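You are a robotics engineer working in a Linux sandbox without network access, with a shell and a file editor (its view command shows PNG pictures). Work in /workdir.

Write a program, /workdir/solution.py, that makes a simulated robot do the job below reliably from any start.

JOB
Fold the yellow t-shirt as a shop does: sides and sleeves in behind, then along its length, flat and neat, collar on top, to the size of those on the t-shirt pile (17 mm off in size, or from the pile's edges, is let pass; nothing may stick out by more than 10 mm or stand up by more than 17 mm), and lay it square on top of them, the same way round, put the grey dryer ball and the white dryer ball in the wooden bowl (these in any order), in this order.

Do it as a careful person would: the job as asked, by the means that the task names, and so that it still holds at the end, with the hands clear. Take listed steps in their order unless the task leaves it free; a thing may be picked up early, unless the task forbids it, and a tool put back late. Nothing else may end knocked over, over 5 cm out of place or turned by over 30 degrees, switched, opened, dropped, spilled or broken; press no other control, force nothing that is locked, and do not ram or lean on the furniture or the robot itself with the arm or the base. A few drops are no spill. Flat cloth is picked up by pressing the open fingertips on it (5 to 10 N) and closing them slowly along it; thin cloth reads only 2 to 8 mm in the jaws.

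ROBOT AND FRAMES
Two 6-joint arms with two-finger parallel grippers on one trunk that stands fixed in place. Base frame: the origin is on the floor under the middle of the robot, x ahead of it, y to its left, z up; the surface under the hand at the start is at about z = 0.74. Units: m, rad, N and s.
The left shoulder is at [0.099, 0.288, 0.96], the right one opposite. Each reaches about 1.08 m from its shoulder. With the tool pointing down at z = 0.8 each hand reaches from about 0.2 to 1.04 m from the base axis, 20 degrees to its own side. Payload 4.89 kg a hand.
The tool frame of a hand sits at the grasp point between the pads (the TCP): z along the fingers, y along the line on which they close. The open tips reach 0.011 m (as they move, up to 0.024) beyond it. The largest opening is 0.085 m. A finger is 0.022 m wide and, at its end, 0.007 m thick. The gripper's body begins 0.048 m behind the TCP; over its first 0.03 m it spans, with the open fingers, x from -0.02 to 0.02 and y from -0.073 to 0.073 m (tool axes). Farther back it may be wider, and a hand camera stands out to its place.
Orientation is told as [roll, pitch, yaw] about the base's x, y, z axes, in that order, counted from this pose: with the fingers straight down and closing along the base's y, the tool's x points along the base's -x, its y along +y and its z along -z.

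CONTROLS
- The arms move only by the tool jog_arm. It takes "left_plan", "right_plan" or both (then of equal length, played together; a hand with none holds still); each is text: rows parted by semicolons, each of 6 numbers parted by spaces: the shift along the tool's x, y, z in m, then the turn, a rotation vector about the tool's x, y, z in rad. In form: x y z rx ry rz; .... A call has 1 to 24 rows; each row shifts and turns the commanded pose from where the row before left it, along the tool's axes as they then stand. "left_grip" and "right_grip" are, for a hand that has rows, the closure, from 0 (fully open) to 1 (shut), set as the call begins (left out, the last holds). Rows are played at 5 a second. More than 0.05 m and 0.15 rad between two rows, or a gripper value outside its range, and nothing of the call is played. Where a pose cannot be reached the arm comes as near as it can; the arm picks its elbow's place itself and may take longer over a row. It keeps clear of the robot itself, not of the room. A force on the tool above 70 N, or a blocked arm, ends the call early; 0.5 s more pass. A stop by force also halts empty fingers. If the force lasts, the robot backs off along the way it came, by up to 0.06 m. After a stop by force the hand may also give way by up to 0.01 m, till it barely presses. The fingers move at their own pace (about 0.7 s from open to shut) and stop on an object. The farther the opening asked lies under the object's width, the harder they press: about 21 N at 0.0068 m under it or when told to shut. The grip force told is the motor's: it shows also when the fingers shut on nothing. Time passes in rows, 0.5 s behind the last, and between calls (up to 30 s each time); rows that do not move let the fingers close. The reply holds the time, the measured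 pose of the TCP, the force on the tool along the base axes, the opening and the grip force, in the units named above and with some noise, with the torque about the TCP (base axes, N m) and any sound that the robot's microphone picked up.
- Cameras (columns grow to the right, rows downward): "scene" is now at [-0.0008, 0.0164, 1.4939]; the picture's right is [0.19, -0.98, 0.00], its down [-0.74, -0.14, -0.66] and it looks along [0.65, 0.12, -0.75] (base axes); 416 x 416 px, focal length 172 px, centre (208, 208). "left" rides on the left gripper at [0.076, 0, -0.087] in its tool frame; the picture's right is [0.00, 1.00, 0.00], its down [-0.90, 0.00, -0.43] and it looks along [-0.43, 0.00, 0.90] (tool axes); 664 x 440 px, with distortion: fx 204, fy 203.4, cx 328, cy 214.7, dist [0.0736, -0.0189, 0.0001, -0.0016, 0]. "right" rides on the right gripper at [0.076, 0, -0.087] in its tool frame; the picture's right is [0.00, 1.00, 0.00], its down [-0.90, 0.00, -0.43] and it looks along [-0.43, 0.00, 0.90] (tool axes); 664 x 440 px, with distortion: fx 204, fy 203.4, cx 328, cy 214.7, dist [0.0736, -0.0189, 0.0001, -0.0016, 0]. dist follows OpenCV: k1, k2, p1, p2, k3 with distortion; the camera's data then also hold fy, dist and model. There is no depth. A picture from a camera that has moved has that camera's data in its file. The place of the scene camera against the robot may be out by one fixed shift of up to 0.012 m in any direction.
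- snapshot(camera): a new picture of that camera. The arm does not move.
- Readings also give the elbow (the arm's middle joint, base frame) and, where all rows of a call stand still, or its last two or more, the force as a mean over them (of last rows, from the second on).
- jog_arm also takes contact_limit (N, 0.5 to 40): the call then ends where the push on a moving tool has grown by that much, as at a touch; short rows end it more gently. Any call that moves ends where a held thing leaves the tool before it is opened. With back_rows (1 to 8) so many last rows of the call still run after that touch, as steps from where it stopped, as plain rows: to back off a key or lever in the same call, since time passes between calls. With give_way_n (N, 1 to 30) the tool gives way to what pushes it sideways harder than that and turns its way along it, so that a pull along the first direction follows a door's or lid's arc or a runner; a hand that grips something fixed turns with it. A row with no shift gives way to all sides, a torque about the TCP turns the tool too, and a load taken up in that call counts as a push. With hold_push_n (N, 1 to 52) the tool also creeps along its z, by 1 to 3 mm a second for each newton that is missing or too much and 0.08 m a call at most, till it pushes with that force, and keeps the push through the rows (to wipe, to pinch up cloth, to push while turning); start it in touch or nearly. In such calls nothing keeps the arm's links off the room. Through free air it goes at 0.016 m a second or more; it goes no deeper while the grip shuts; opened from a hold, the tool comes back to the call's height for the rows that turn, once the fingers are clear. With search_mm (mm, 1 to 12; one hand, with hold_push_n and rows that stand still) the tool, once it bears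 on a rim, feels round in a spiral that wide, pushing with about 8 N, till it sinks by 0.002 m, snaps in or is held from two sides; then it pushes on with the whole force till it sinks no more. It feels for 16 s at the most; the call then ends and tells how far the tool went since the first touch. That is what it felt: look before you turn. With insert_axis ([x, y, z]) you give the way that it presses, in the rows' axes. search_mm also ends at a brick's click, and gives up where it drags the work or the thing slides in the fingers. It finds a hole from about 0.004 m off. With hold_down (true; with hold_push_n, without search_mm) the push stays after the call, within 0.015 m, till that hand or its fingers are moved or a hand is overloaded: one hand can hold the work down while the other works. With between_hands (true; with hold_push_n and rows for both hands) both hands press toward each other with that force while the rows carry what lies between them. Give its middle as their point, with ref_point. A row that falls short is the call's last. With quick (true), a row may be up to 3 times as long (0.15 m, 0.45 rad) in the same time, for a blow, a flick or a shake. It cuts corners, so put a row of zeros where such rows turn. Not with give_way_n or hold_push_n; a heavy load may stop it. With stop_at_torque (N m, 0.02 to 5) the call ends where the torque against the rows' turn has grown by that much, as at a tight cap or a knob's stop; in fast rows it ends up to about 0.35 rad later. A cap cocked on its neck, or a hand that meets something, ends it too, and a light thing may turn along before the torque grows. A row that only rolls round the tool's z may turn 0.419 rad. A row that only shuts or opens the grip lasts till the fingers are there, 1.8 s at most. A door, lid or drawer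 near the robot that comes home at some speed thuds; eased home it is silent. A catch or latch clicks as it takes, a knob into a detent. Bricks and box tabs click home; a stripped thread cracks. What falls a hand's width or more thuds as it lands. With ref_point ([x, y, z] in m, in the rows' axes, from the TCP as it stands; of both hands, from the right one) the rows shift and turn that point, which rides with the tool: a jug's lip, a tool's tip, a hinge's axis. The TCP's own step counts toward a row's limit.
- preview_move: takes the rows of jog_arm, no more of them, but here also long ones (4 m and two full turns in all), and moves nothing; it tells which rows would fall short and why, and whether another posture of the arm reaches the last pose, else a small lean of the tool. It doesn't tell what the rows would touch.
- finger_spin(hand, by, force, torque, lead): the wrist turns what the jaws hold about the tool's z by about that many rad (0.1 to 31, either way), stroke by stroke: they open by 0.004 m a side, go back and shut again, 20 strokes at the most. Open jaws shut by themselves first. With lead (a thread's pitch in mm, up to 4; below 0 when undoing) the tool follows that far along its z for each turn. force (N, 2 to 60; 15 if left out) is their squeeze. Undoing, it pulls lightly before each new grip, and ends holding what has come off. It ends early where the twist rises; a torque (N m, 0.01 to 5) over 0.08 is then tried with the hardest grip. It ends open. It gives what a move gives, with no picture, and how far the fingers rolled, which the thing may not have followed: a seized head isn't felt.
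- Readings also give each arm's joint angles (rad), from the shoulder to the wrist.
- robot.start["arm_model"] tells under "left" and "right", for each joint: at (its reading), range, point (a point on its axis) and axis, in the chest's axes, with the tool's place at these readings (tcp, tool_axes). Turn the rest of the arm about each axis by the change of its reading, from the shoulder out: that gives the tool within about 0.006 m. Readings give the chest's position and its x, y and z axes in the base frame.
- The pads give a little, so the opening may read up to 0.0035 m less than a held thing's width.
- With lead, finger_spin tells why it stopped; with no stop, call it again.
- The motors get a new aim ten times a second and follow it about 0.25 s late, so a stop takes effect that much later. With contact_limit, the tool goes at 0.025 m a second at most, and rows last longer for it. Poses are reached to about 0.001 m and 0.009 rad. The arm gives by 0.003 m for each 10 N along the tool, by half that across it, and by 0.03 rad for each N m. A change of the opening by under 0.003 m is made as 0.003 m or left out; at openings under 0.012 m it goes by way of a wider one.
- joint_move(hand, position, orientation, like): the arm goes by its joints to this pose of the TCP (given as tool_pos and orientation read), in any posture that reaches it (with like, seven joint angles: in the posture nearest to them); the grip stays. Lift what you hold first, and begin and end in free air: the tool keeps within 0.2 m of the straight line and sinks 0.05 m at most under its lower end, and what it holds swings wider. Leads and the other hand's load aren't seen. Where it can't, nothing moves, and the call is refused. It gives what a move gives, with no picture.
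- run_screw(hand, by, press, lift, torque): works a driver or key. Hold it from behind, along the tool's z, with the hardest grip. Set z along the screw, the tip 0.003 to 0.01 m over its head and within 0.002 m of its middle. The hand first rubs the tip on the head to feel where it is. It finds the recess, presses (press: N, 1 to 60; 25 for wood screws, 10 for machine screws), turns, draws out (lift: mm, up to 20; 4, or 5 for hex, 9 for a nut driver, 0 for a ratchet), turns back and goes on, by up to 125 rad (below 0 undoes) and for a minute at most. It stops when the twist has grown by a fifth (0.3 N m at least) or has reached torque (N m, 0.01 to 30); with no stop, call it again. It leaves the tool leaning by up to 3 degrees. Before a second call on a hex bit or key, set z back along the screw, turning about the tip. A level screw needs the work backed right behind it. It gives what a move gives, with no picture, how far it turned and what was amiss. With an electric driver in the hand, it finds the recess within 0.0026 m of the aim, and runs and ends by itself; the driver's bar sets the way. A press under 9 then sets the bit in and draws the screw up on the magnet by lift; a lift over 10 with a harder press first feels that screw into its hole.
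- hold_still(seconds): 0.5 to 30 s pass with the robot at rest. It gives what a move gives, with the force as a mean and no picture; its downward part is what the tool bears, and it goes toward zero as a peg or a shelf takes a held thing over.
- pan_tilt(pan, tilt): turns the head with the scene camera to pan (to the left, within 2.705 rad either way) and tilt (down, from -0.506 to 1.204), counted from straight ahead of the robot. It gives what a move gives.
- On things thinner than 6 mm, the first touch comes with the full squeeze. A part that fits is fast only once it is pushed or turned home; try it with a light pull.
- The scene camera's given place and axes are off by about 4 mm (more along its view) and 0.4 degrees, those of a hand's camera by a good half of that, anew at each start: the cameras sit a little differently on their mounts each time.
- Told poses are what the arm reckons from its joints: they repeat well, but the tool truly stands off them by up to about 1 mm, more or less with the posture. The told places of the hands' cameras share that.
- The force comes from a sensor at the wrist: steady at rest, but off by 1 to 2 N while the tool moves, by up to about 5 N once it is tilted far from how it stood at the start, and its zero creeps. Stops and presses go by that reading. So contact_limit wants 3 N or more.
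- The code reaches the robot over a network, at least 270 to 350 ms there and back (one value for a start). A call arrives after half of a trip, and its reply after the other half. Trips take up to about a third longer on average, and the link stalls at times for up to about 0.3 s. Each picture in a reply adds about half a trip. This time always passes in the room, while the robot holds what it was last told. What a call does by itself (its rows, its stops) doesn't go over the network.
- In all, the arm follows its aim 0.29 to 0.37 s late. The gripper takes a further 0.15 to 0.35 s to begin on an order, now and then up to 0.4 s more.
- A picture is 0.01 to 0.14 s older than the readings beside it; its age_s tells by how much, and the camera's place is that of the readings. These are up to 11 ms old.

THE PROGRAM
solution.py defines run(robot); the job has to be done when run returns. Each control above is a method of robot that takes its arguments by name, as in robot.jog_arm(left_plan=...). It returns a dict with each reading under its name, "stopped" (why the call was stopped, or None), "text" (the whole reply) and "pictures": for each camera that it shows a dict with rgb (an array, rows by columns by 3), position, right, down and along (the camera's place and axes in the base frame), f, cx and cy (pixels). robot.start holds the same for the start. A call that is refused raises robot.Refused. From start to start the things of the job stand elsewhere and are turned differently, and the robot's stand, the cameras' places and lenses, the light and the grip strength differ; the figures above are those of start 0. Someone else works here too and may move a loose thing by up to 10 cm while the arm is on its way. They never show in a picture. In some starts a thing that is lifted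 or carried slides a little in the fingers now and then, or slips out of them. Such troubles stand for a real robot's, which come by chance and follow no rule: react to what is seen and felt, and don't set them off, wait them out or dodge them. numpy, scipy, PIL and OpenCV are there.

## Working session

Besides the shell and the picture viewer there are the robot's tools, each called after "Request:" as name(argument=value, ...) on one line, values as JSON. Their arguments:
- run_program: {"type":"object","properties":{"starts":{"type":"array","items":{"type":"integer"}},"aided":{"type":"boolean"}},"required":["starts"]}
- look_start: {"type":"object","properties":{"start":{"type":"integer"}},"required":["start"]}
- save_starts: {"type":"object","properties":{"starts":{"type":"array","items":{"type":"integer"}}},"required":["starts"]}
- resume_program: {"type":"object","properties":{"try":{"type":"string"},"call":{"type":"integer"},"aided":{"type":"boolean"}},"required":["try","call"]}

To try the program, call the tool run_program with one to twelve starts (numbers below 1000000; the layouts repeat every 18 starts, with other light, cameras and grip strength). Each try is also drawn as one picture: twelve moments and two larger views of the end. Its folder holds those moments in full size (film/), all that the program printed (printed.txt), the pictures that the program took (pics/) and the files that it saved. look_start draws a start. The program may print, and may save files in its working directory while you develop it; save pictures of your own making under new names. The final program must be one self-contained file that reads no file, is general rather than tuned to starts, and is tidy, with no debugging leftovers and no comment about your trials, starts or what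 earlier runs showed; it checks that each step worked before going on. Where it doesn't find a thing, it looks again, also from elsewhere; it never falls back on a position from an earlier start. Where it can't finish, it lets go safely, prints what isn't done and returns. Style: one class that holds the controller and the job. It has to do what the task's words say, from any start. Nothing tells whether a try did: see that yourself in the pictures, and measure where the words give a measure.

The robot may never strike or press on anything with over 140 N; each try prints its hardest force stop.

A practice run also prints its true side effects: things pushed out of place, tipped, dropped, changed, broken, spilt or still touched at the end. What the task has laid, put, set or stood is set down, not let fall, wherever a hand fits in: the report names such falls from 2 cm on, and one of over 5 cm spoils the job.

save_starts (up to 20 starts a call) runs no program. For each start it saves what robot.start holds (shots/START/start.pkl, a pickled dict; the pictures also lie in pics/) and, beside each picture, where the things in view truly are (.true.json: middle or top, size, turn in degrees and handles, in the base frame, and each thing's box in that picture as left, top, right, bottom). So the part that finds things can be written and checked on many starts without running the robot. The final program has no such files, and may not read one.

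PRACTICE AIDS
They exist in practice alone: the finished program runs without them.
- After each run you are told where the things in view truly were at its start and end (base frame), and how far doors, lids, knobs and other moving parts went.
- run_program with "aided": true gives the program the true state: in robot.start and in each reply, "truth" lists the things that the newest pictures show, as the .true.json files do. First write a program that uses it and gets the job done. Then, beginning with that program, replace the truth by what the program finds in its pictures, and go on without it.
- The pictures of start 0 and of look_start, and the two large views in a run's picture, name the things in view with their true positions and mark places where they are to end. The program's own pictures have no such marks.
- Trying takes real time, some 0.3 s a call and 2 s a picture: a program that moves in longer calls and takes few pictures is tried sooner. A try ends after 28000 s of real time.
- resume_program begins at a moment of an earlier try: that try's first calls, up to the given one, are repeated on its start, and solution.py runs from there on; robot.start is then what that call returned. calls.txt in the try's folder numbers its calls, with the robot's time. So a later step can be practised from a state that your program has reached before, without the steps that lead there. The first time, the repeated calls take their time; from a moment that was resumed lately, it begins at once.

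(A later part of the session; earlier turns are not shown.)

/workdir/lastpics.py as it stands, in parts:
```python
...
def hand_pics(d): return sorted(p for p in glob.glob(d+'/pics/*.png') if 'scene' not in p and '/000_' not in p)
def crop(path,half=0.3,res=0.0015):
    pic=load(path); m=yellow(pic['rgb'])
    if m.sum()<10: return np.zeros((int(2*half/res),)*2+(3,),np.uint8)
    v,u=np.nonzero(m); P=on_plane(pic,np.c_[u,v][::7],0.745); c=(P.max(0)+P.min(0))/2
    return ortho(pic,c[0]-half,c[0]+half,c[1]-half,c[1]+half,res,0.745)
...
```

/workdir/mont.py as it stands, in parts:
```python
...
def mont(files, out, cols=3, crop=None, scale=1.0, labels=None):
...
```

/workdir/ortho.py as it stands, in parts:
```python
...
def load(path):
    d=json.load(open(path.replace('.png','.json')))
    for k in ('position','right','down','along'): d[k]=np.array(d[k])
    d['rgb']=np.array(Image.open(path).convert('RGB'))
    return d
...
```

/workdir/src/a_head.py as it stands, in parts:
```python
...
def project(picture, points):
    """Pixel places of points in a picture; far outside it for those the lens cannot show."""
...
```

```bash
cd /workdir; cat pairs.py; cat st2.py; cat lastpics.py; cat ortho.py; cat hdev.py
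```

```text
import sys
from st2 import *
# pairs.py RUN starts stages res cols : colour views only
run=sys.argv[1]; ims=[];L=[]; res=float(sys.argv[4])
for s in eval(sys.argv[2]):
    d=f'runs/{run}_start{s}'; P=pairs(d); H=hand_pics(d)
    for st in eval(sys.argv[3]):
        if st>=len(P): ims.append(np.zeros((10,10,3),np.uint8)); L.append(''); continue
        ims.append(crop(H[P[st]],float(sys.argv[6]) if len(sys.argv)>6 else 0.25,res)); L.append('%d stage %d'%(s,st))
mont(ims,'v/a.png',cols=int(sys.argv[5]),labels=L)
import sys
from stereo import *
# st2.py RUN starts stages res cols : stage = index of PAIR in log
def pairs(d):
    L=open(d+'/log.txt').read().split('\n'); out=[]
    for i,l in enumerate(L):
        if l=='PAIR': out.append(int(re.findall(r'PIC#(\d+)',L[i+1])[0])-1)
    return out
def pile_at(d,k):
    t=open(d+'/log.txt').read(); t=t[:t.index('PIC#%d '%(k+1))]
    m=re.findall(r'folded blue t-shirt \[([^\]]*)\] (\S+)',t)[-1]
    return np.array(eval(m[0]))[:2],np.radians(float(m[1])+90)
import stereo
if __name__=='__main__':
    run=sys.argv[1]; ims=[];L=[]
    for s in eval(sys.argv[2]):
        d=f'runs/{run}_start{s}'; P=pairs(d)
        for st in eval(sys.argv[3]):
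            k=P[st]; stereo.pile_of=lambda d:pile_at(d,k)
            ims+=list(show(d,k,st>=4,float(sys.argv[4]),0.24 if st<3 else 0.15)); L+=['%d stage %d'%(s,st),'0..40mm']
    mont(ims,'v/a.png',cols=int(sys.argv[5]),labels=L)
import sys,glob,re
from ortho import *; from mont import mont
def dirs(run): return sorted(glob.glob(f'runs/{run}_*'),key=lambda d:int(re.findall(r'\d+',d)[-1]))
def hand_pics(d): return sorted(p for p in glob.glob(d+'/pics/*.png') if 'scene' not in p and '/000_' not in p)
def crop(path,half=0.3,res=0.0015):
    pic=load(path); m=yellow(pic['rgb'])
    if m.sum()<10: return np.zeros((int(2*half/res),)*2+(3,),np.uint8)
    v,u=np.nonzero(m); P=on_plane(pic,np.c_[u,v][::7],0.745); c=(P.max(0)+P.min(0))/2
    return ortho(pic,c[0]-half,c[0]+half,c[1]-half,c[1]+half,res,0.745)
if __name__=='__main__':
    k=int(sys.argv[2]); D=dirs(sys.argv[1])
    mont([crop(hand_pics(d)[k]) for d in D],'v/a.png',cols=4,labels=[d[5:] for d in D])
import json, pickle, numpy as np, cv2
from PIL import Image
from lib import *
def load(path):
    d=json.load(open(path.replace('.png','.json')))
    for k in ('position','right','down','along'): d[k]=np.array(d[k])
    d['rgb']=np.array(Image.open(path).convert('RGB'))
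    return d
def ortho(pic,x0,x1,y0,y1,res,z=0.74,grid=0.1):
    xs=np.arange(x1,x0,-res); ys=np.arange(y1,y0,-res)
    X,Y=np.meshgrid(xs,ys,indexing='ij')
    uv=project(pic,np.stack([X,Y,np.full_like(X,z)],-1)).astype(np.float32)
    im=cv2.remap(pic['rgb'],uv[...,0],uv[...,1],cv2.INTER_CUBIC)
    if grid:
        for x in np.arange(np.ceil(x0/grid)*grid,x1,grid):
            r=int(round((x1-x)/res)); cv2.putText(im,'%.1f'%x,(0,r),0,0.35,(255,0,0))
            for y in np.arange(np.ceil(y0/grid)*grid,y1,grid):
                c=int(round((y1-y)/res)); cv2.circle(im,(c,r),1,(255,0,0),-1)
        for y in np.arange(np.ceil(y0/grid)*grid,y1,grid):
            cv2.putText(im,'%.1f'%y,(int((y1-y)/res)-10,im.shape[0]-3),0,0.3,(255,0,0))
    return im
from st2 import *
import time
def grain(p):
    g=np.log(p['rgb'].astype(np.float32).mean(2)+5); g=cv2.GaussianBlur(g,(0,0),0.7)-cv2.GaussianBlur(g,(0,0),1.8); return g/np.sqrt(cv2.GaussianBlur(g*g,(0,0),2)+1e-6)*cv2.erode(np.uint8(yellow(p['rgb'])>0),np.ones((7,7),np.uint8))
def top(pics,mid,ang,sig,k,inset,res=0.0015):
    u=heading(ang); half=PILE_HALF-inset
    g=level_grid(-half,half,res,0)[...,:2]@np.array([u,left_of(u)])+mid
    G=[grain(p) for p in pics]; Z=np.arange(0.0,0.06,0.001); C=[]; B=lambda x:cv2.GaussianBlur(x,(0,0),sig/res)
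    for z in Z:
        P=np.dstack([g,np.full(g.shape[:2],0.782+z)]); a,b=(np.nan_to_num(sample(f,p,P)) for f,p in zip(G,pics))
        C.append(B(a*b))
    C=np.array(C); H=C.argmax(0).astype(np.uint8); H[C.max(0)<0.2]=0
    H=cv2.medianBlur(H,k); return H.max(),np.median(H[H>0]),(H==0).mean()
rows=[]
for run,starts in (('021',[0,18,12,26,15,11,16,8,30]),('022',[8,26,12,30,15,33,16,2,14])):
    for s in starts:
        d=f'runs/{run}_start{s}'; P=pairs(d); Hs=hand_pics(d); L=open(d+'/log.txt').read()
        for k in P[4:]:
            t=float(re.findall(r'shirt top (\S+)',L[L.index('PIC#%d '%(k+1)):])[0])*1000-782
            pics=[load(Hs[k]),load(Hs[k+1])]; mid,ang=pile_at(d,k); t0=time.time()
            r=[top(pics,mid,ang,*a) for a in ((0.005,7,0.006),(0.007,7,0.006),(0.005,11,0.004),(0.009,7,0.006))]
            rows.append([t]+[x[0] for x in r]); print(run,s,round(t),[int(x[0]) for x in r],'median',r[1][1],'void %.2f'%r[1][2],'%.2fs'%((time.time()-t0)/4))
R=np.array(rows,float); ok=R[:,0]<45; print((R[ok,1:]-R[ok,:1]).mean(0),(R[ok,1:]-R[ok,:1]).std(0))
```

```bash
cd /workdir; export OMP_NUM_THREADS=1 OPENBLAS_NUM_THREADS=1; cat > seen.py <<'E'
import sys
from stereo import *
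# seen.py RUN starts stages res cols half : stage 0 = flat shirt, 1 first side, 2 strip, 3 packet, 4 on pile ...
def seen(d):
    L=open(d+'/log.txt').read().split('\n'); out=[]; last=None; zero=0
    for l in L:
        m=re.findall(r'PIC#(\d+)',l)
        if m: last=int(m[0])
        if l=='SEEN': out.append(last)
        if l.startswith('fit'): zero=len(out)-1
    return out,zero
def pile_at(d,k):
    t=open(d+'/log.txt').read(); e=t.find('PIC#%d '%(k+1)); t=t[:e] if e>0 else t
    m=re.findall(r'folded blue t-shirt \[([^\]]*)\] (\S+)',t)[-1]
    return np.array(eval(m[0]))[:2],np.radians(float(m[1])+90)
def on_pile(path,mid,ang,half,res,z=0.797):
    pic=load(path); u=np.array([np.cos(ang),np.sin(ang)]); v=np.array([-u[1],u[0]]); s=np.arange(half,-half,-res)
    P=mid+s[:,None,None]*u+s[None,:,None]*v
    uv=project(pic,np.dstack([P,np.full(P.shape[:2],z)])).astype(np.float32)
    im=cv2.remap(pic['rgb'],uv[...,0],uv[...,1],cv2.INTER_CUBIC); c=half/res
    for a,b,col in ((0.1145,0.0945,(255,0,0)),):
        for sx in (1,-1):
            for sy in (1,-1):
                p=(int(c+sy*b/res),int(c+sx*a/res)); cv2.line(im,p,(p[0]-sy*25,p[1]),col); cv2.line(im,p,(p[0],p[1]-sx*25),col)
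    return im
if __name__=='__main__':
    run=sys.argv[1]; ims=[];L=[]; res=float(sys.argv[4]); half=float(sys.argv[6])
    for s in eval(sys.argv[2]):
        d=f'runs/{run}_start{s}'; P,z=seen(d); H=hand_pics(d)
        for st in eval(sys.argv[3]):
            if z+st>=len(P): ims.append(np.zeros((10,10,3),np.uint8)); L.append(''); continue
            k=P[z+st]
            ims.append(on_pile(H[k],*pile_at(d,k),half,res) if st>=4 else crop(H[k],half,res)); L.append('%d stage %d'%(s,st))
    mont(ims,'v/a.png',cols=int(sys.argv[5]),labels=L)
E
python3 seen.py 023 '[7,13,17,9,1,3,4,6,10,18,11]' '[4]' 0.0008 4 0.16; for s in 7 13 17 9 1 3 4 6 10 18 11; do echo $s $(grep -E "shirt top|PAIRED|PAT" runs/023_start$s/log.txt | awk '{print ($1=="shirt")?$3:$1}' | tr '\n' ' ' | sed 's/.*\( [0-9.]* [0-9.]* [0-9.]* PAIRED.*PAIRED\).*/\1/'); done
```

```text
7 0.785 0.817 0.817 PAIRED PAT 0.819 PAT 0.818 0.818 0.818 PAIRED
13 0.775 0.817 0.817 PAIRED PAT 0.816 PAT 0.815 0.815 0.815 PAIRED
17 0.776 0.831 0.831 PAIRED PAT 0.831 PAT 0.83 0.83 0.83 PAIRED
9 0.8 0.815 0.815 PAIRED PAT 0.814 PAT 0.813 0.813 0.813 PAIRED
1 0.792 0.818 0.818 PAIRED 0.818 0.818 PAIRED
3 0.784 0.82 0.82 PAIRED 0.82 0.82 PAIRED
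4 0.778 0.818 0.818 PAIRED PAT 0.815 PAT 0.815 0.815 0.815 PAIRED
6 0.775 0.814 0.814 PAIRED PAT 0.813 PAT 0.813 0.813 0.813 PAIRED
10 0.775 0.813 0.813 PAIRED PAT 0.811 PAT 0.81 0.81 0.81 PAIRED
18 0.786 0.815 0.815 PAIRED PAT 0.812 PAT 0.814 0.814 0.814 PAIRED
11 0.813 0.813 0.813 0.813 0.813 0.813 0.786 0.786 0.772 0.77 0.772 0.776 0.769 0.778 0.778 0.852 0.852 0.852 0.852 0.852 0.852 0.852 0.852 0.852 0.852 0.852
```

View /workdir/v/a.png

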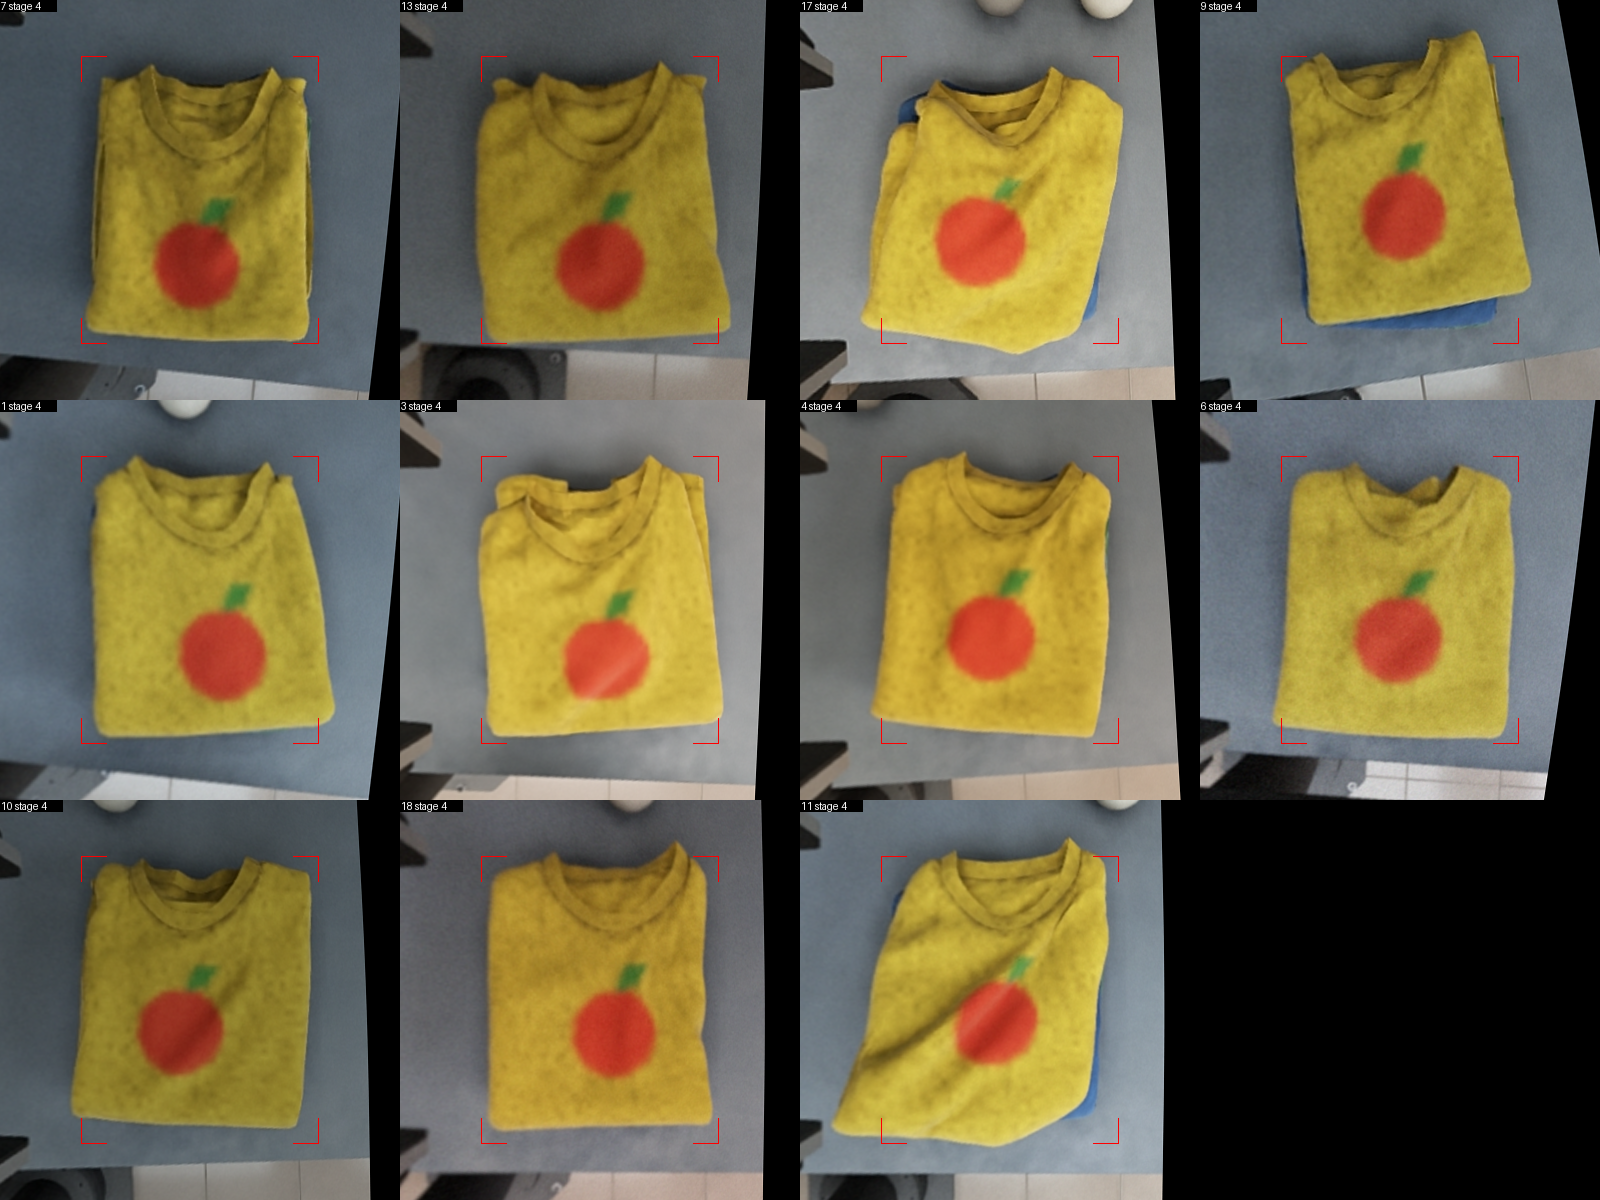

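```bash
cd /workdir; export OMP_NUM_THREADS=1 OPENBLAS_NUM_THREADS=1; python3 seen.py 023 '[7,13,17,9,1,3,4,6,10,18,11]' '[3]' 0.0008 4 0.16; for s in 17 9 11 10 4; do echo == $s; awk '/^print to/{n++} n==1' runs/023_start$s/log.txt | grep -E "^\[|plan" | cut -c1-230; done
```

```text
== 17
[3017] t 172.9 n5 o0.085  |l [0.6, 0.23, 0.99, 0.0, 0.0, 0.0] F-0.2 w0.0851 |r [0.721, -0.27, 0.994, 1.571, 0.0, 0.12] F0.7 w0.0851
plan (('left', 'right'), np.float64(0.41))
[3032] t 176.5 n9 o0.055  |l [0.777, 0.135, 0.76, -1.538, 0.077, 0.103] F-0.6 w0.0552 |r [0.81, -0.018, 0.76, 1.604, 0.083, -0.097] F0.8 w0.0552
[3062] t 178.3 n4 o0.055  |l [0.777, 0.135, 0.74, -1.538, 0.077, 0.103] F0.8 w0.0552 |r [0.81, -0.018, 0.74, 1.604, 0.083, -0.097] F3.3 w0.0552
[3090] t 180.0 n3 o0.055  |l [0.777, 0.135, 0.739, -1.538, 0.077, 0.103] F2.7 w0.0552 |r [0.81, -0.018, 0.739, 1.604, 0.083, -0.097] F5.3 w0.0552
[3169] t 182.7 n4 o0.000  |l [0.777, 0.135, 0.739, -1.538, 0.077, 0.103] F5.7 w0.0056 |r [0.81, -0.018, 0.739, 1.604, 0.083, -0.097] F9.9 w0.004
[3300] t 187.1 n17 o0.000  |l [0.551, -0.187, 0.997, -1.596, 0.082, 0.098] F-0.8 w0.0056 |r [0.576, -0.341, 0.997, 1.546, 0.077, -0.102] F0.1 w0.0035
[3396] t 192.1 n16 o0.000  |l [0.755, -0.258, 0.794, -1.605, -0.276, 0.211] F0.6 w0.0056 |r [0.778, -0.413, 0.794, 1.537, -0.223, -0.092] F0.1 w0.0035
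[3428] t 195.1 n10 o0.040  |l [0.825, -0.261, 0.894, -1.605, -0.416, 0.454] F0.4 w0.0403 |r [0.847, -0.415, 0.894, 1.537, -0.223, -0.092] F-0.6 w0.0403
[3431] t 197.5 n6 o0.085  |l [0.6, 0.228, 0.99, 0.0, 0.0, 0.0] F-0.2 w0.0851 |r [0.72, -0.272, 0.954, 1.571, 0.0, 0.12] F0.2 w0.0851
== 9
[3143] t 191.7 n5 o0.085  |l [0.6, 0.15, 0.99, 0.0, 0.0, 0.0] F0.8 w0.0853 |r [0.621, -0.365, 0.994, 1.571, 0.0, 0.12] F-1.1 w0.0853
plan (('left', 'right'), np.float64(0.65))
[3163] t 195.1 n9 o0.055  |l [0.814, 0.068, 0.76, 1.611, 0.072, 0.203] F0.9 w0.0551 |r [0.826, -0.065, 0.76, 1.611, 0.088, -0.197] F0.2 w0.0551
[3197] t 196.8 n4 o0.055  |l [0.814, 0.068, 0.74, 1.611, 0.072, 0.203] F2.4 w0.0554 |r [0.826, -0.065, 0.74, 1.611, 0.088, -0.197] F3.4 w0.0554
[3241] t 198.4 n3 o0.055  |l [0.814, 0.068, 0.739, 1.611, 0.072, 0.203] F3.4 w0.0554 |r [0.826, -0.065, 0.74, 1.611, 0.088, -0.197] F4.4 w0.0554
[3343] t 200.8 n4 o0.000  |l [0.814, 0.068, 0.739, 1.611, 0.072, 0.203] F8.6 w0.0068 |r [0.826, -0.065, 0.739, 1.611, 0.088, -0.197] F9.1 w0.0047
[3430] t 205.3 n17 o0.000  |l [0.52, -0.236, 0.997, 1.469, 0.1, 0.191] F0.2 w0.0061 |r [0.515, -0.369, 0.997, 1.469, 0.059, -0.207] F-0.1 w0.0047
[3489] t 209.6 n17 o0.000  |l [0.685, -0.367, 0.794, 1.433, -0.251, 0.332] F1.1 w0.0047 |r [0.674, -0.499, 0.794, 1.433, -0.245, -0.168] F-0.1 w0.0047
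[3524] t 212.6 n10 o0.040  |l [0.754, -0.376, 0.894, 1.433, -0.466, 0.705] F-0.1 w0.04 |r [0.743, -0.509, 0.894, 1.433, -0.245, -0.168] F-1.1 w0.0396
[3532] t 214.8 n6 o0.085  |l [0.6, 0.15, 0.99, 0.0, 0.0, 0.0] F0.9 w0.0853 |r [0.617, -0.364, 0.994, 1.571, 0.0, 0.12] F-0.4 w0.0853
== 11
[2956] t 192.5 n5 o0.085  |l [0.576, 0.177, 0.99, 0.0, 0.0, 0.0] F-0.8 w0.0852 |r [0.576, -0.323, 0.994, 1.571, 0.0, 0.12] F0.0 w0.0852
plan (('left', 'right'), np.float64(0.05))
[2979] t 195.9 n9 o0.055  |l [0.812, 0.085, 0.76, -1.683, 0.091, 0.09] F-0.7 w0.0552 |r [0.815, -0.056, 0.76, 1.459, 0.068, -0.108] F0.4 w0.0552
[3026] t 197.7 n4 o0.055  |l [0.812, 0.085, 0.74, -1.683, 0.091, 0.09] F2.4 w0.0556 |r [0.815, -0.056, 0.74, 1.459, 0.068, -0.108] F5.2 w0.056
[3098] t 200.3 n4 o0.000  |l [0.812, 0.085, 0.739, -1.683, 0.091, 0.09] F8.8 w0.0044 |r [0.815, -0.056, 0.739, 1.459, 0.068, -0.108] F11.7 w0.0044
[3222] t 205.7 n18 o0.000  |l [0.455, -0.221, 0.997, -1.582, 0.081, 0.099] F-0.8 w0.004 |r [0.472, -0.361, 0.997, 1.56, 0.079, -0.101] F-0.1 w0.0036
[3359] t 211.0 n17 o0.000  |l [0.64, -0.306, 0.794, -1.561, -0.221, 0.098] F1.1 w0.004 |r [0.66, -0.445, 0.794, 1.581, -0.219, -0.102] F2.4 w0.0036
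[3402] t 214.1 n10 o0.040  |l [0.71, -0.305, 0.894, -1.561, -0.281, 0.202] F-0.1 w0.04 |r [0.73, -0.445, 0.894, 1.581, -0.219, -0.102] F1.5 w0.0404
[3405] t 216.6 n6 o0.085  |l [0.58, 0.183, 0.99, 0.0, 0.0, 0.0] F-0.7 w0.0852 |r [0.58, -0.317, 0.954, 1.571, 0.0, 0.12] F-0.1 w0.0852
[3411] t 219.6 n6 o0.085  |l [0.809, 0.372, 0.872, 0.0, 0.12, 0.0] F0.1 w0.0852 |r [0.6, -0.15, 0.99, 0.0, 0.0, 0.0] F0.6 w0.0852
[3417] t 223.0 n5 o0.085  |l [0.701, 0.275, 1.237, 0.0, 0.0, 0.0] F-0.4 w0.0852 |r [0.6, -0.225, 0.99, 0.0, 0.0, 0.0] F0.3 w0.0852
[3422] t 225.3 n4 o0.085  |l [0.6, 0.15, 0.99, 0.0, 0.0, 0.0] F-0.5 w0.0852 |r [0.7, -0.376, 1.239, 0.0, 0.0, 0.0] F0.1 w0.0852
[3426] t 228.0 n5 o0.085  |l [0.6, 0.15, 0.99, 0.0, 0.0, 0.0] F-0.3 w0.0852 |r [0.772, -0.491, 0.871, 0.0, 0.0, 0.0] F-0.1 w0.0852
[3429] t 229.9 n2 o0.085  |r [0.773, -0.49, 0.805, 0.0, 0.0, 0.0] F0.5 w0.0852
[3432] t 232.7 n3 o0.085  |r [0.773, -0.49, 0.761, 0.0, 0.0, 0.0] F1.0 w0.0852
[3435] t 235.3 n4 o0.040  |r [0.773, -0.49, 0.75, 0.0, 0.0, 0.0] F1.6 w0.0504
[3437] t 237.0 n4 o0.040  |r [0.773, -0.49, 0.86, 0.0, 0.0, 0.0] F-0.2 w0.0504
[3441] t 239.7 n4 o0.040  |l [0.6, 0.3, 0.99, 0.0, 0.0, 0.0] F-0.1 w0.0396 |r [0.68, -0.2, 0.86, 0.0, 0.0, 0.0] F-0.1 w0.0504
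[3443] t 241.0 n2 o0.040  |r [0.68, -0.2, 0.805, 0.0, 0.0, 0.0] F0.5 w0.0504
[3448] t 244.5 n6 o0.040 stopped in row 6 (right hand): the force on the tool changed by as much as was asked; the  |r [0.68, -0.2, 0.749, -0.0, 0.004, -0.002] F1.5 w0.0504
[3450] t 246.7 n4 o0.060  |r [0.68, -0.2, 0.753, -0.0, 0.004, -0.002] F0.5 w0.0596
[3452] t 248.4 n4 o0.060  |r [0.68, -0.2, 0.863, -0.0, 0.004, -0.002] F0.3 w0.0596
[3455] t 251.6 n6 o0.085  |l [0.68, -0.2, 0.871, 0.0, 0.0, 0.0] F-0.8 w0.0852 |r [0.6, -0.65, 0.99, 0.0, 0.0, 0.0] F0.2 w0.0852
[3459] t 253.6 n2 o0.085  |l [0.681, -0.199, 0.805, 0.0, 0.0, 0.0] F-0.6 w0.0852
[3462] t 256.4 n3 o0.085  |l [0.681, -0.199, 0.761, 0.0, 0.0, 0.0] F-0.5 w0.0852
[3465] t 258.8 n4 o0.040  |l [0.681, -0.199, 0.75, 0.0, 0.0, 0.0] F0.0 w0.0504
[3467] t 260.5 n4 o0.040  |l [0.681, -0.199, 0.86, 0.0, 0.0, 0.0] F-1.0 w0.0496
[3472] t 263.5 n7 o0.040  |l [0.802, 0.397, 0.9, 0.393, 0.104, 0.06] F-0.6 w0.0484 |r [0.6, -0.15, 0.99, 0.0, 0.0, 0.0] F0.2 w0.04
[3477] t 265.6 n3 o0.040  |l [0.77, 0.371, 0.866, -0.069, 0.0, 0.0] F-1.0 w0.0484 |r [0.6, -0.15, 0.99, 0.0, 0.0, 0.0] F0.4 w0.04
[3479] t 267.0 n2 o0.040  |l [0.77, 0.371, 0.811, -0.069, 0.0, 0.0] F-0.4 w0.0484
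[3485] t 270.4 n6 o0.040  |l [0.77, 0.371, 0.751, -0.069, 0.0, 0.0] F-0.9 w0.0484
[3488] t 272.6 n4 o0.060  |l [0.77, 0.371, 0.755, -0.069, 0.0, 0.0] F-0.6 w0.0604
[3490] t 274.3 n4 o0.060  |l [0.77, 0.371, 0.865, -0.069, 0.0, 0.0] F-1.0 w0.0604
[3494] t 276.5 n5 o0.085  |l [0.6, 0.15, 0.99, 0.0, 0.0, 0.0] F-0.4 w0.0852 |r [0.878, -0.404, 0.871, 0.0, 0.0, 0.0] F1.1 w0.0852
[3499] t 279.2 n2 o0.085  |r [0.88, -0.403, 0.805, 0.0, 0.0, 0.0] F0.7 w0.0852
[3503] t 282.0 n3 o0.085  |r [0.88, -0.403, 0.761, 0.0, 0.0, 0.0] F1.4 w0.0852
[3509] t 285.1 n4 o0.040  |r [0.88, -0.403, 0.75, 0.0, 0.0, 0.0] F1.3 w0.0492
[3513] t 286.8 n4 o0.040  |r [0.88, -0.403, 0.86, 0.0, 0.0, 0.0] F-0.5 w0.0492
[3518] t 288.9 n4 o0.040  |l [0.6, 0.3, 0.99, 0.0, 0.0, 0.0] F-0.2 w0.04 |r [0.68, -0.2, 0.86, 0.0, 0.0, 0.0] F0.6 w0.0492
[3522] t 290.2 n2 o0.040  |r [0.68, -0.2, 0.805, 0.0, 0.0, 0.0] F0.9 w0.0492
[3530] t 293.7 n6 o0.040 stopped in row 6 (right hand): the force on the tool changed by as much as was asked; the  |r [0.679, -0.2, 0.75, -0.003, -0.005, 0.002] F1.4 w0.0492
[3533] t 295.9 n4 o0.060  |r [0.679, -0.2, 0.754, -0.003, -0.005, 0.002] F1.0 w0.0608
[3536] t 297.6 n4 o0.060  |r [0.679, -0.2, 0.864, -0.003, -0.005, 0.002] F0.6 w0.0608
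[3540] t 300.7 n6 o0.085  |l [0.68, -0.2, 0.871, 0.0, 0.0, 0.0] F-0.5 w0.0852 |r [0.6, -0.65, 0.99, 0.0, 0.0, 0.0] F0.8 w0.0852
[3544] t 302.5 n2 o0.085  |l [0.682, -0.2, 0.805, 0.0, 0.0, 0.0] F-0.8 w0.0852
[3548] t 305.3 n3 o0.085  |l [0.682, -0.2, 0.761, 0.0, 0.0, 0.0] F-0.3 w0.0852
[3553] t 308.2 n4 o0.040  |l [0.682, -0.2, 0.75, 0.0, 0.0, 0.0] F-0.2 w0.0492
[3556] t 310.1 n4 o0.040  |l [0.682, -0.2, 0.86, 0.0, 0.0, 0.0] F-1.0 w0.0492
[3562] t 312.5 n7 o0.040  |l [0.801, 0.398, 0.9, 0.393, 0.104, 0.06] F0.3 w0.0492 |r [0.6, -0.15, 0.99, 0.0, 0.0, 0.0] F0.8 w0.0404
[3571] t 315.4 n3 o0.040  |l [0.718, 0.375, 0.866, -0.102, 0.0, 0.0] F-0.5 w0.0492 |r [0.6, -0.15, 0.99, 0.0, 0.0, 0.0] F0.9 w0.0404
[3577] t 317.6 n2 o0.040  |l [0.718, 0.375, 0.811, -0.102, 0.0, 0.0] F-0.6 w0.0492
[3586] t 321.2 n6 o0.040 stopped in row 6 (left hand): the force on the tool changed by as much as was asked; the c |l [0.718, 0.375, 0.756, -0.107, -0.002, -0.002] F0.2 w0.0492
[3591] t 323.3 n4 o0.060  |l [0.718, 0.375, 0.76, -0.107, -0.002, -0.002] F-0.1 w0.0608
[3594] t 325.0 n4 o0.060  |l [0.718, 0.375, 0.87, -0.107, -0.002, -0.002] F-0.4 w0.0608
[3597] t 327.1 n2 o0.085  |l [0.808, 0.372, 0.872, 0.0, 0.12, 0.0] F0.1 w0.0852 |r [0.6, -0.15, 0.99, 0.0, 0.0, 0.0] F1.1 w0.0852
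[3603] t 329.7 n5 o0.085  |l [0.45, 0.294, 1.04, 0.0, 0.0, 0.0] F-0.5 w0.0852 |r [0.45, -0.294, 1.04, 0.0, 0.0, 0.0] F0.3 w0.0852
== 10
[2597] t 157.2 n5 o0.085  |l [0.564, 0.15, 0.99, 0.0, 0.0, 0.0] F-0.1 w0.0853 |r [0.564, -0.405, 0.994, 1.571, 0.0, 0.12] F-0.2 w0.0853
plan (('left', 'right'), np.float64(0.41))
[2621] t 160.8 n9 o0.055  |l [0.781, 0.071, 0.76, -1.557, 0.079, 0.101] F-0.1 w0.0552 |r [0.788, -0.069, 0.76, 1.585, 0.081, -0.099] F-0.3 w0.0552
[2687] t 162.6 n4 o0.055  |l [0.781, 0.071, 0.74, -1.557, 0.079, 0.101] F3.2 w0.0552 |r [0.788, -0.069, 0.74, 1.585, 0.081, -0.099] F3.7 w0.0556
[2856] t 167.0 n4 o0.000  |l [0.781, 0.071, 0.739, -1.557, 0.079, 0.101] F12.0 w0.0069 |r [0.788, -0.069, 0.739, 1.585, 0.081, -0.099] F10.9 w0.0056
[3015] t 172.5 n18 o0.000  |l [0.435, -0.289, 0.997, -1.585, 0.081, 0.099] F-0.3 w0.006 |r [0.438, -0.429, 0.997, 1.556, 0.079, -0.101] F-0.4 w0.0052
[3182] t 177.8 n17 o0.000  |l [0.623, -0.392, 0.794, -1.591, -0.278, 0.208] F1.2 w0.006 |r [0.626, -0.532, 0.794, 1.55, -0.222, -0.095] F0.8 w0.0052
[3268] t 180.9 n10 o0.040  |l [0.693, -0.393, 0.894, -1.591, -0.418, 0.451] F0.9 w0.04 |r [0.696, -0.534, 0.894, 1.55, -0.222, -0.095] F-1.3 w0.0405
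[3271] t 183.3 n6 o0.085  |l [0.562, 0.15, 0.99, 0.0, 0.0, 0.0] F0.0 w0.0848 |r [0.562, -0.4, 0.954, 1.571, 0.0, 0.12] F-0.2 w0.0853
== 4
[2635] t 156.1 n5 o0.085  |l [0.572, 0.15, 0.99, 0.0, 0.0, 0.0] F-0.1 w0.0851 |r [0.572, -0.383, 0.994, 1.571, 0.0, 0.12] F0.8 w0.0851
plan (('left', 'right'), np.float64(0.41))
[2664] t 159.5 n9 o0.055  |l [0.784, 0.079, 0.76, -1.549, 0.078, 0.102] F-0.3 w0.0552 |r [0.794, -0.059, 0.76, 1.593, 0.082, -0.098] F0.6 w0.0552
[2737] t 161.3 n4 o0.055  |l [0.784, 0.079, 0.74, -1.549, 0.078, 0.102] F4.9 w0.0557 |r [0.794, -0.059, 0.74, 1.593, 0.082, -0.098] F5.4 w0.0557
[2831] t 163.9 n4 o0.000  |l [0.784, 0.079, 0.739, -1.549, 0.078, 0.102] F12.9 w0.0059 |r [0.794, -0.059, 0.739, 1.593, 0.082, -0.098] F12.8 w0.0036
[3053] t 168.6 n18 o0.000  |l [0.452, -0.269, 0.997, -1.615, 0.084, 0.096] F-0.3 w0.0056 |r [0.454, -0.407, 0.997, 1.527, 0.075, -0.103] F-0.1 w0.0031
[3257] t 173.0 n17 o0.000  |l [0.644, -0.377, 0.794, -1.629, -0.274, 0.216] F1.8 w0.0056 |r [0.644, -0.515, 0.794, 1.513, -0.225, -0.087] F2.1 w0.0031
[3349] t 176.0 n10 o0.040  |l [0.714, -0.381, 0.894, -1.629, -0.414, 0.459] F-0.2 w0.0403 |r [0.714, -0.519, 0.894, 1.513, -0.225, -0.087] F-0.6 w0.04
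[3352] t 178.6 n6 o0.085  |l [0.574, 0.15, 0.99, 0.0, 0.0, 0.0] F-0.2 w0.0851 |r [0.574, -0.383, 0.954, 1.571, 0.0, 0.12] F-0.1 w0.0851
```

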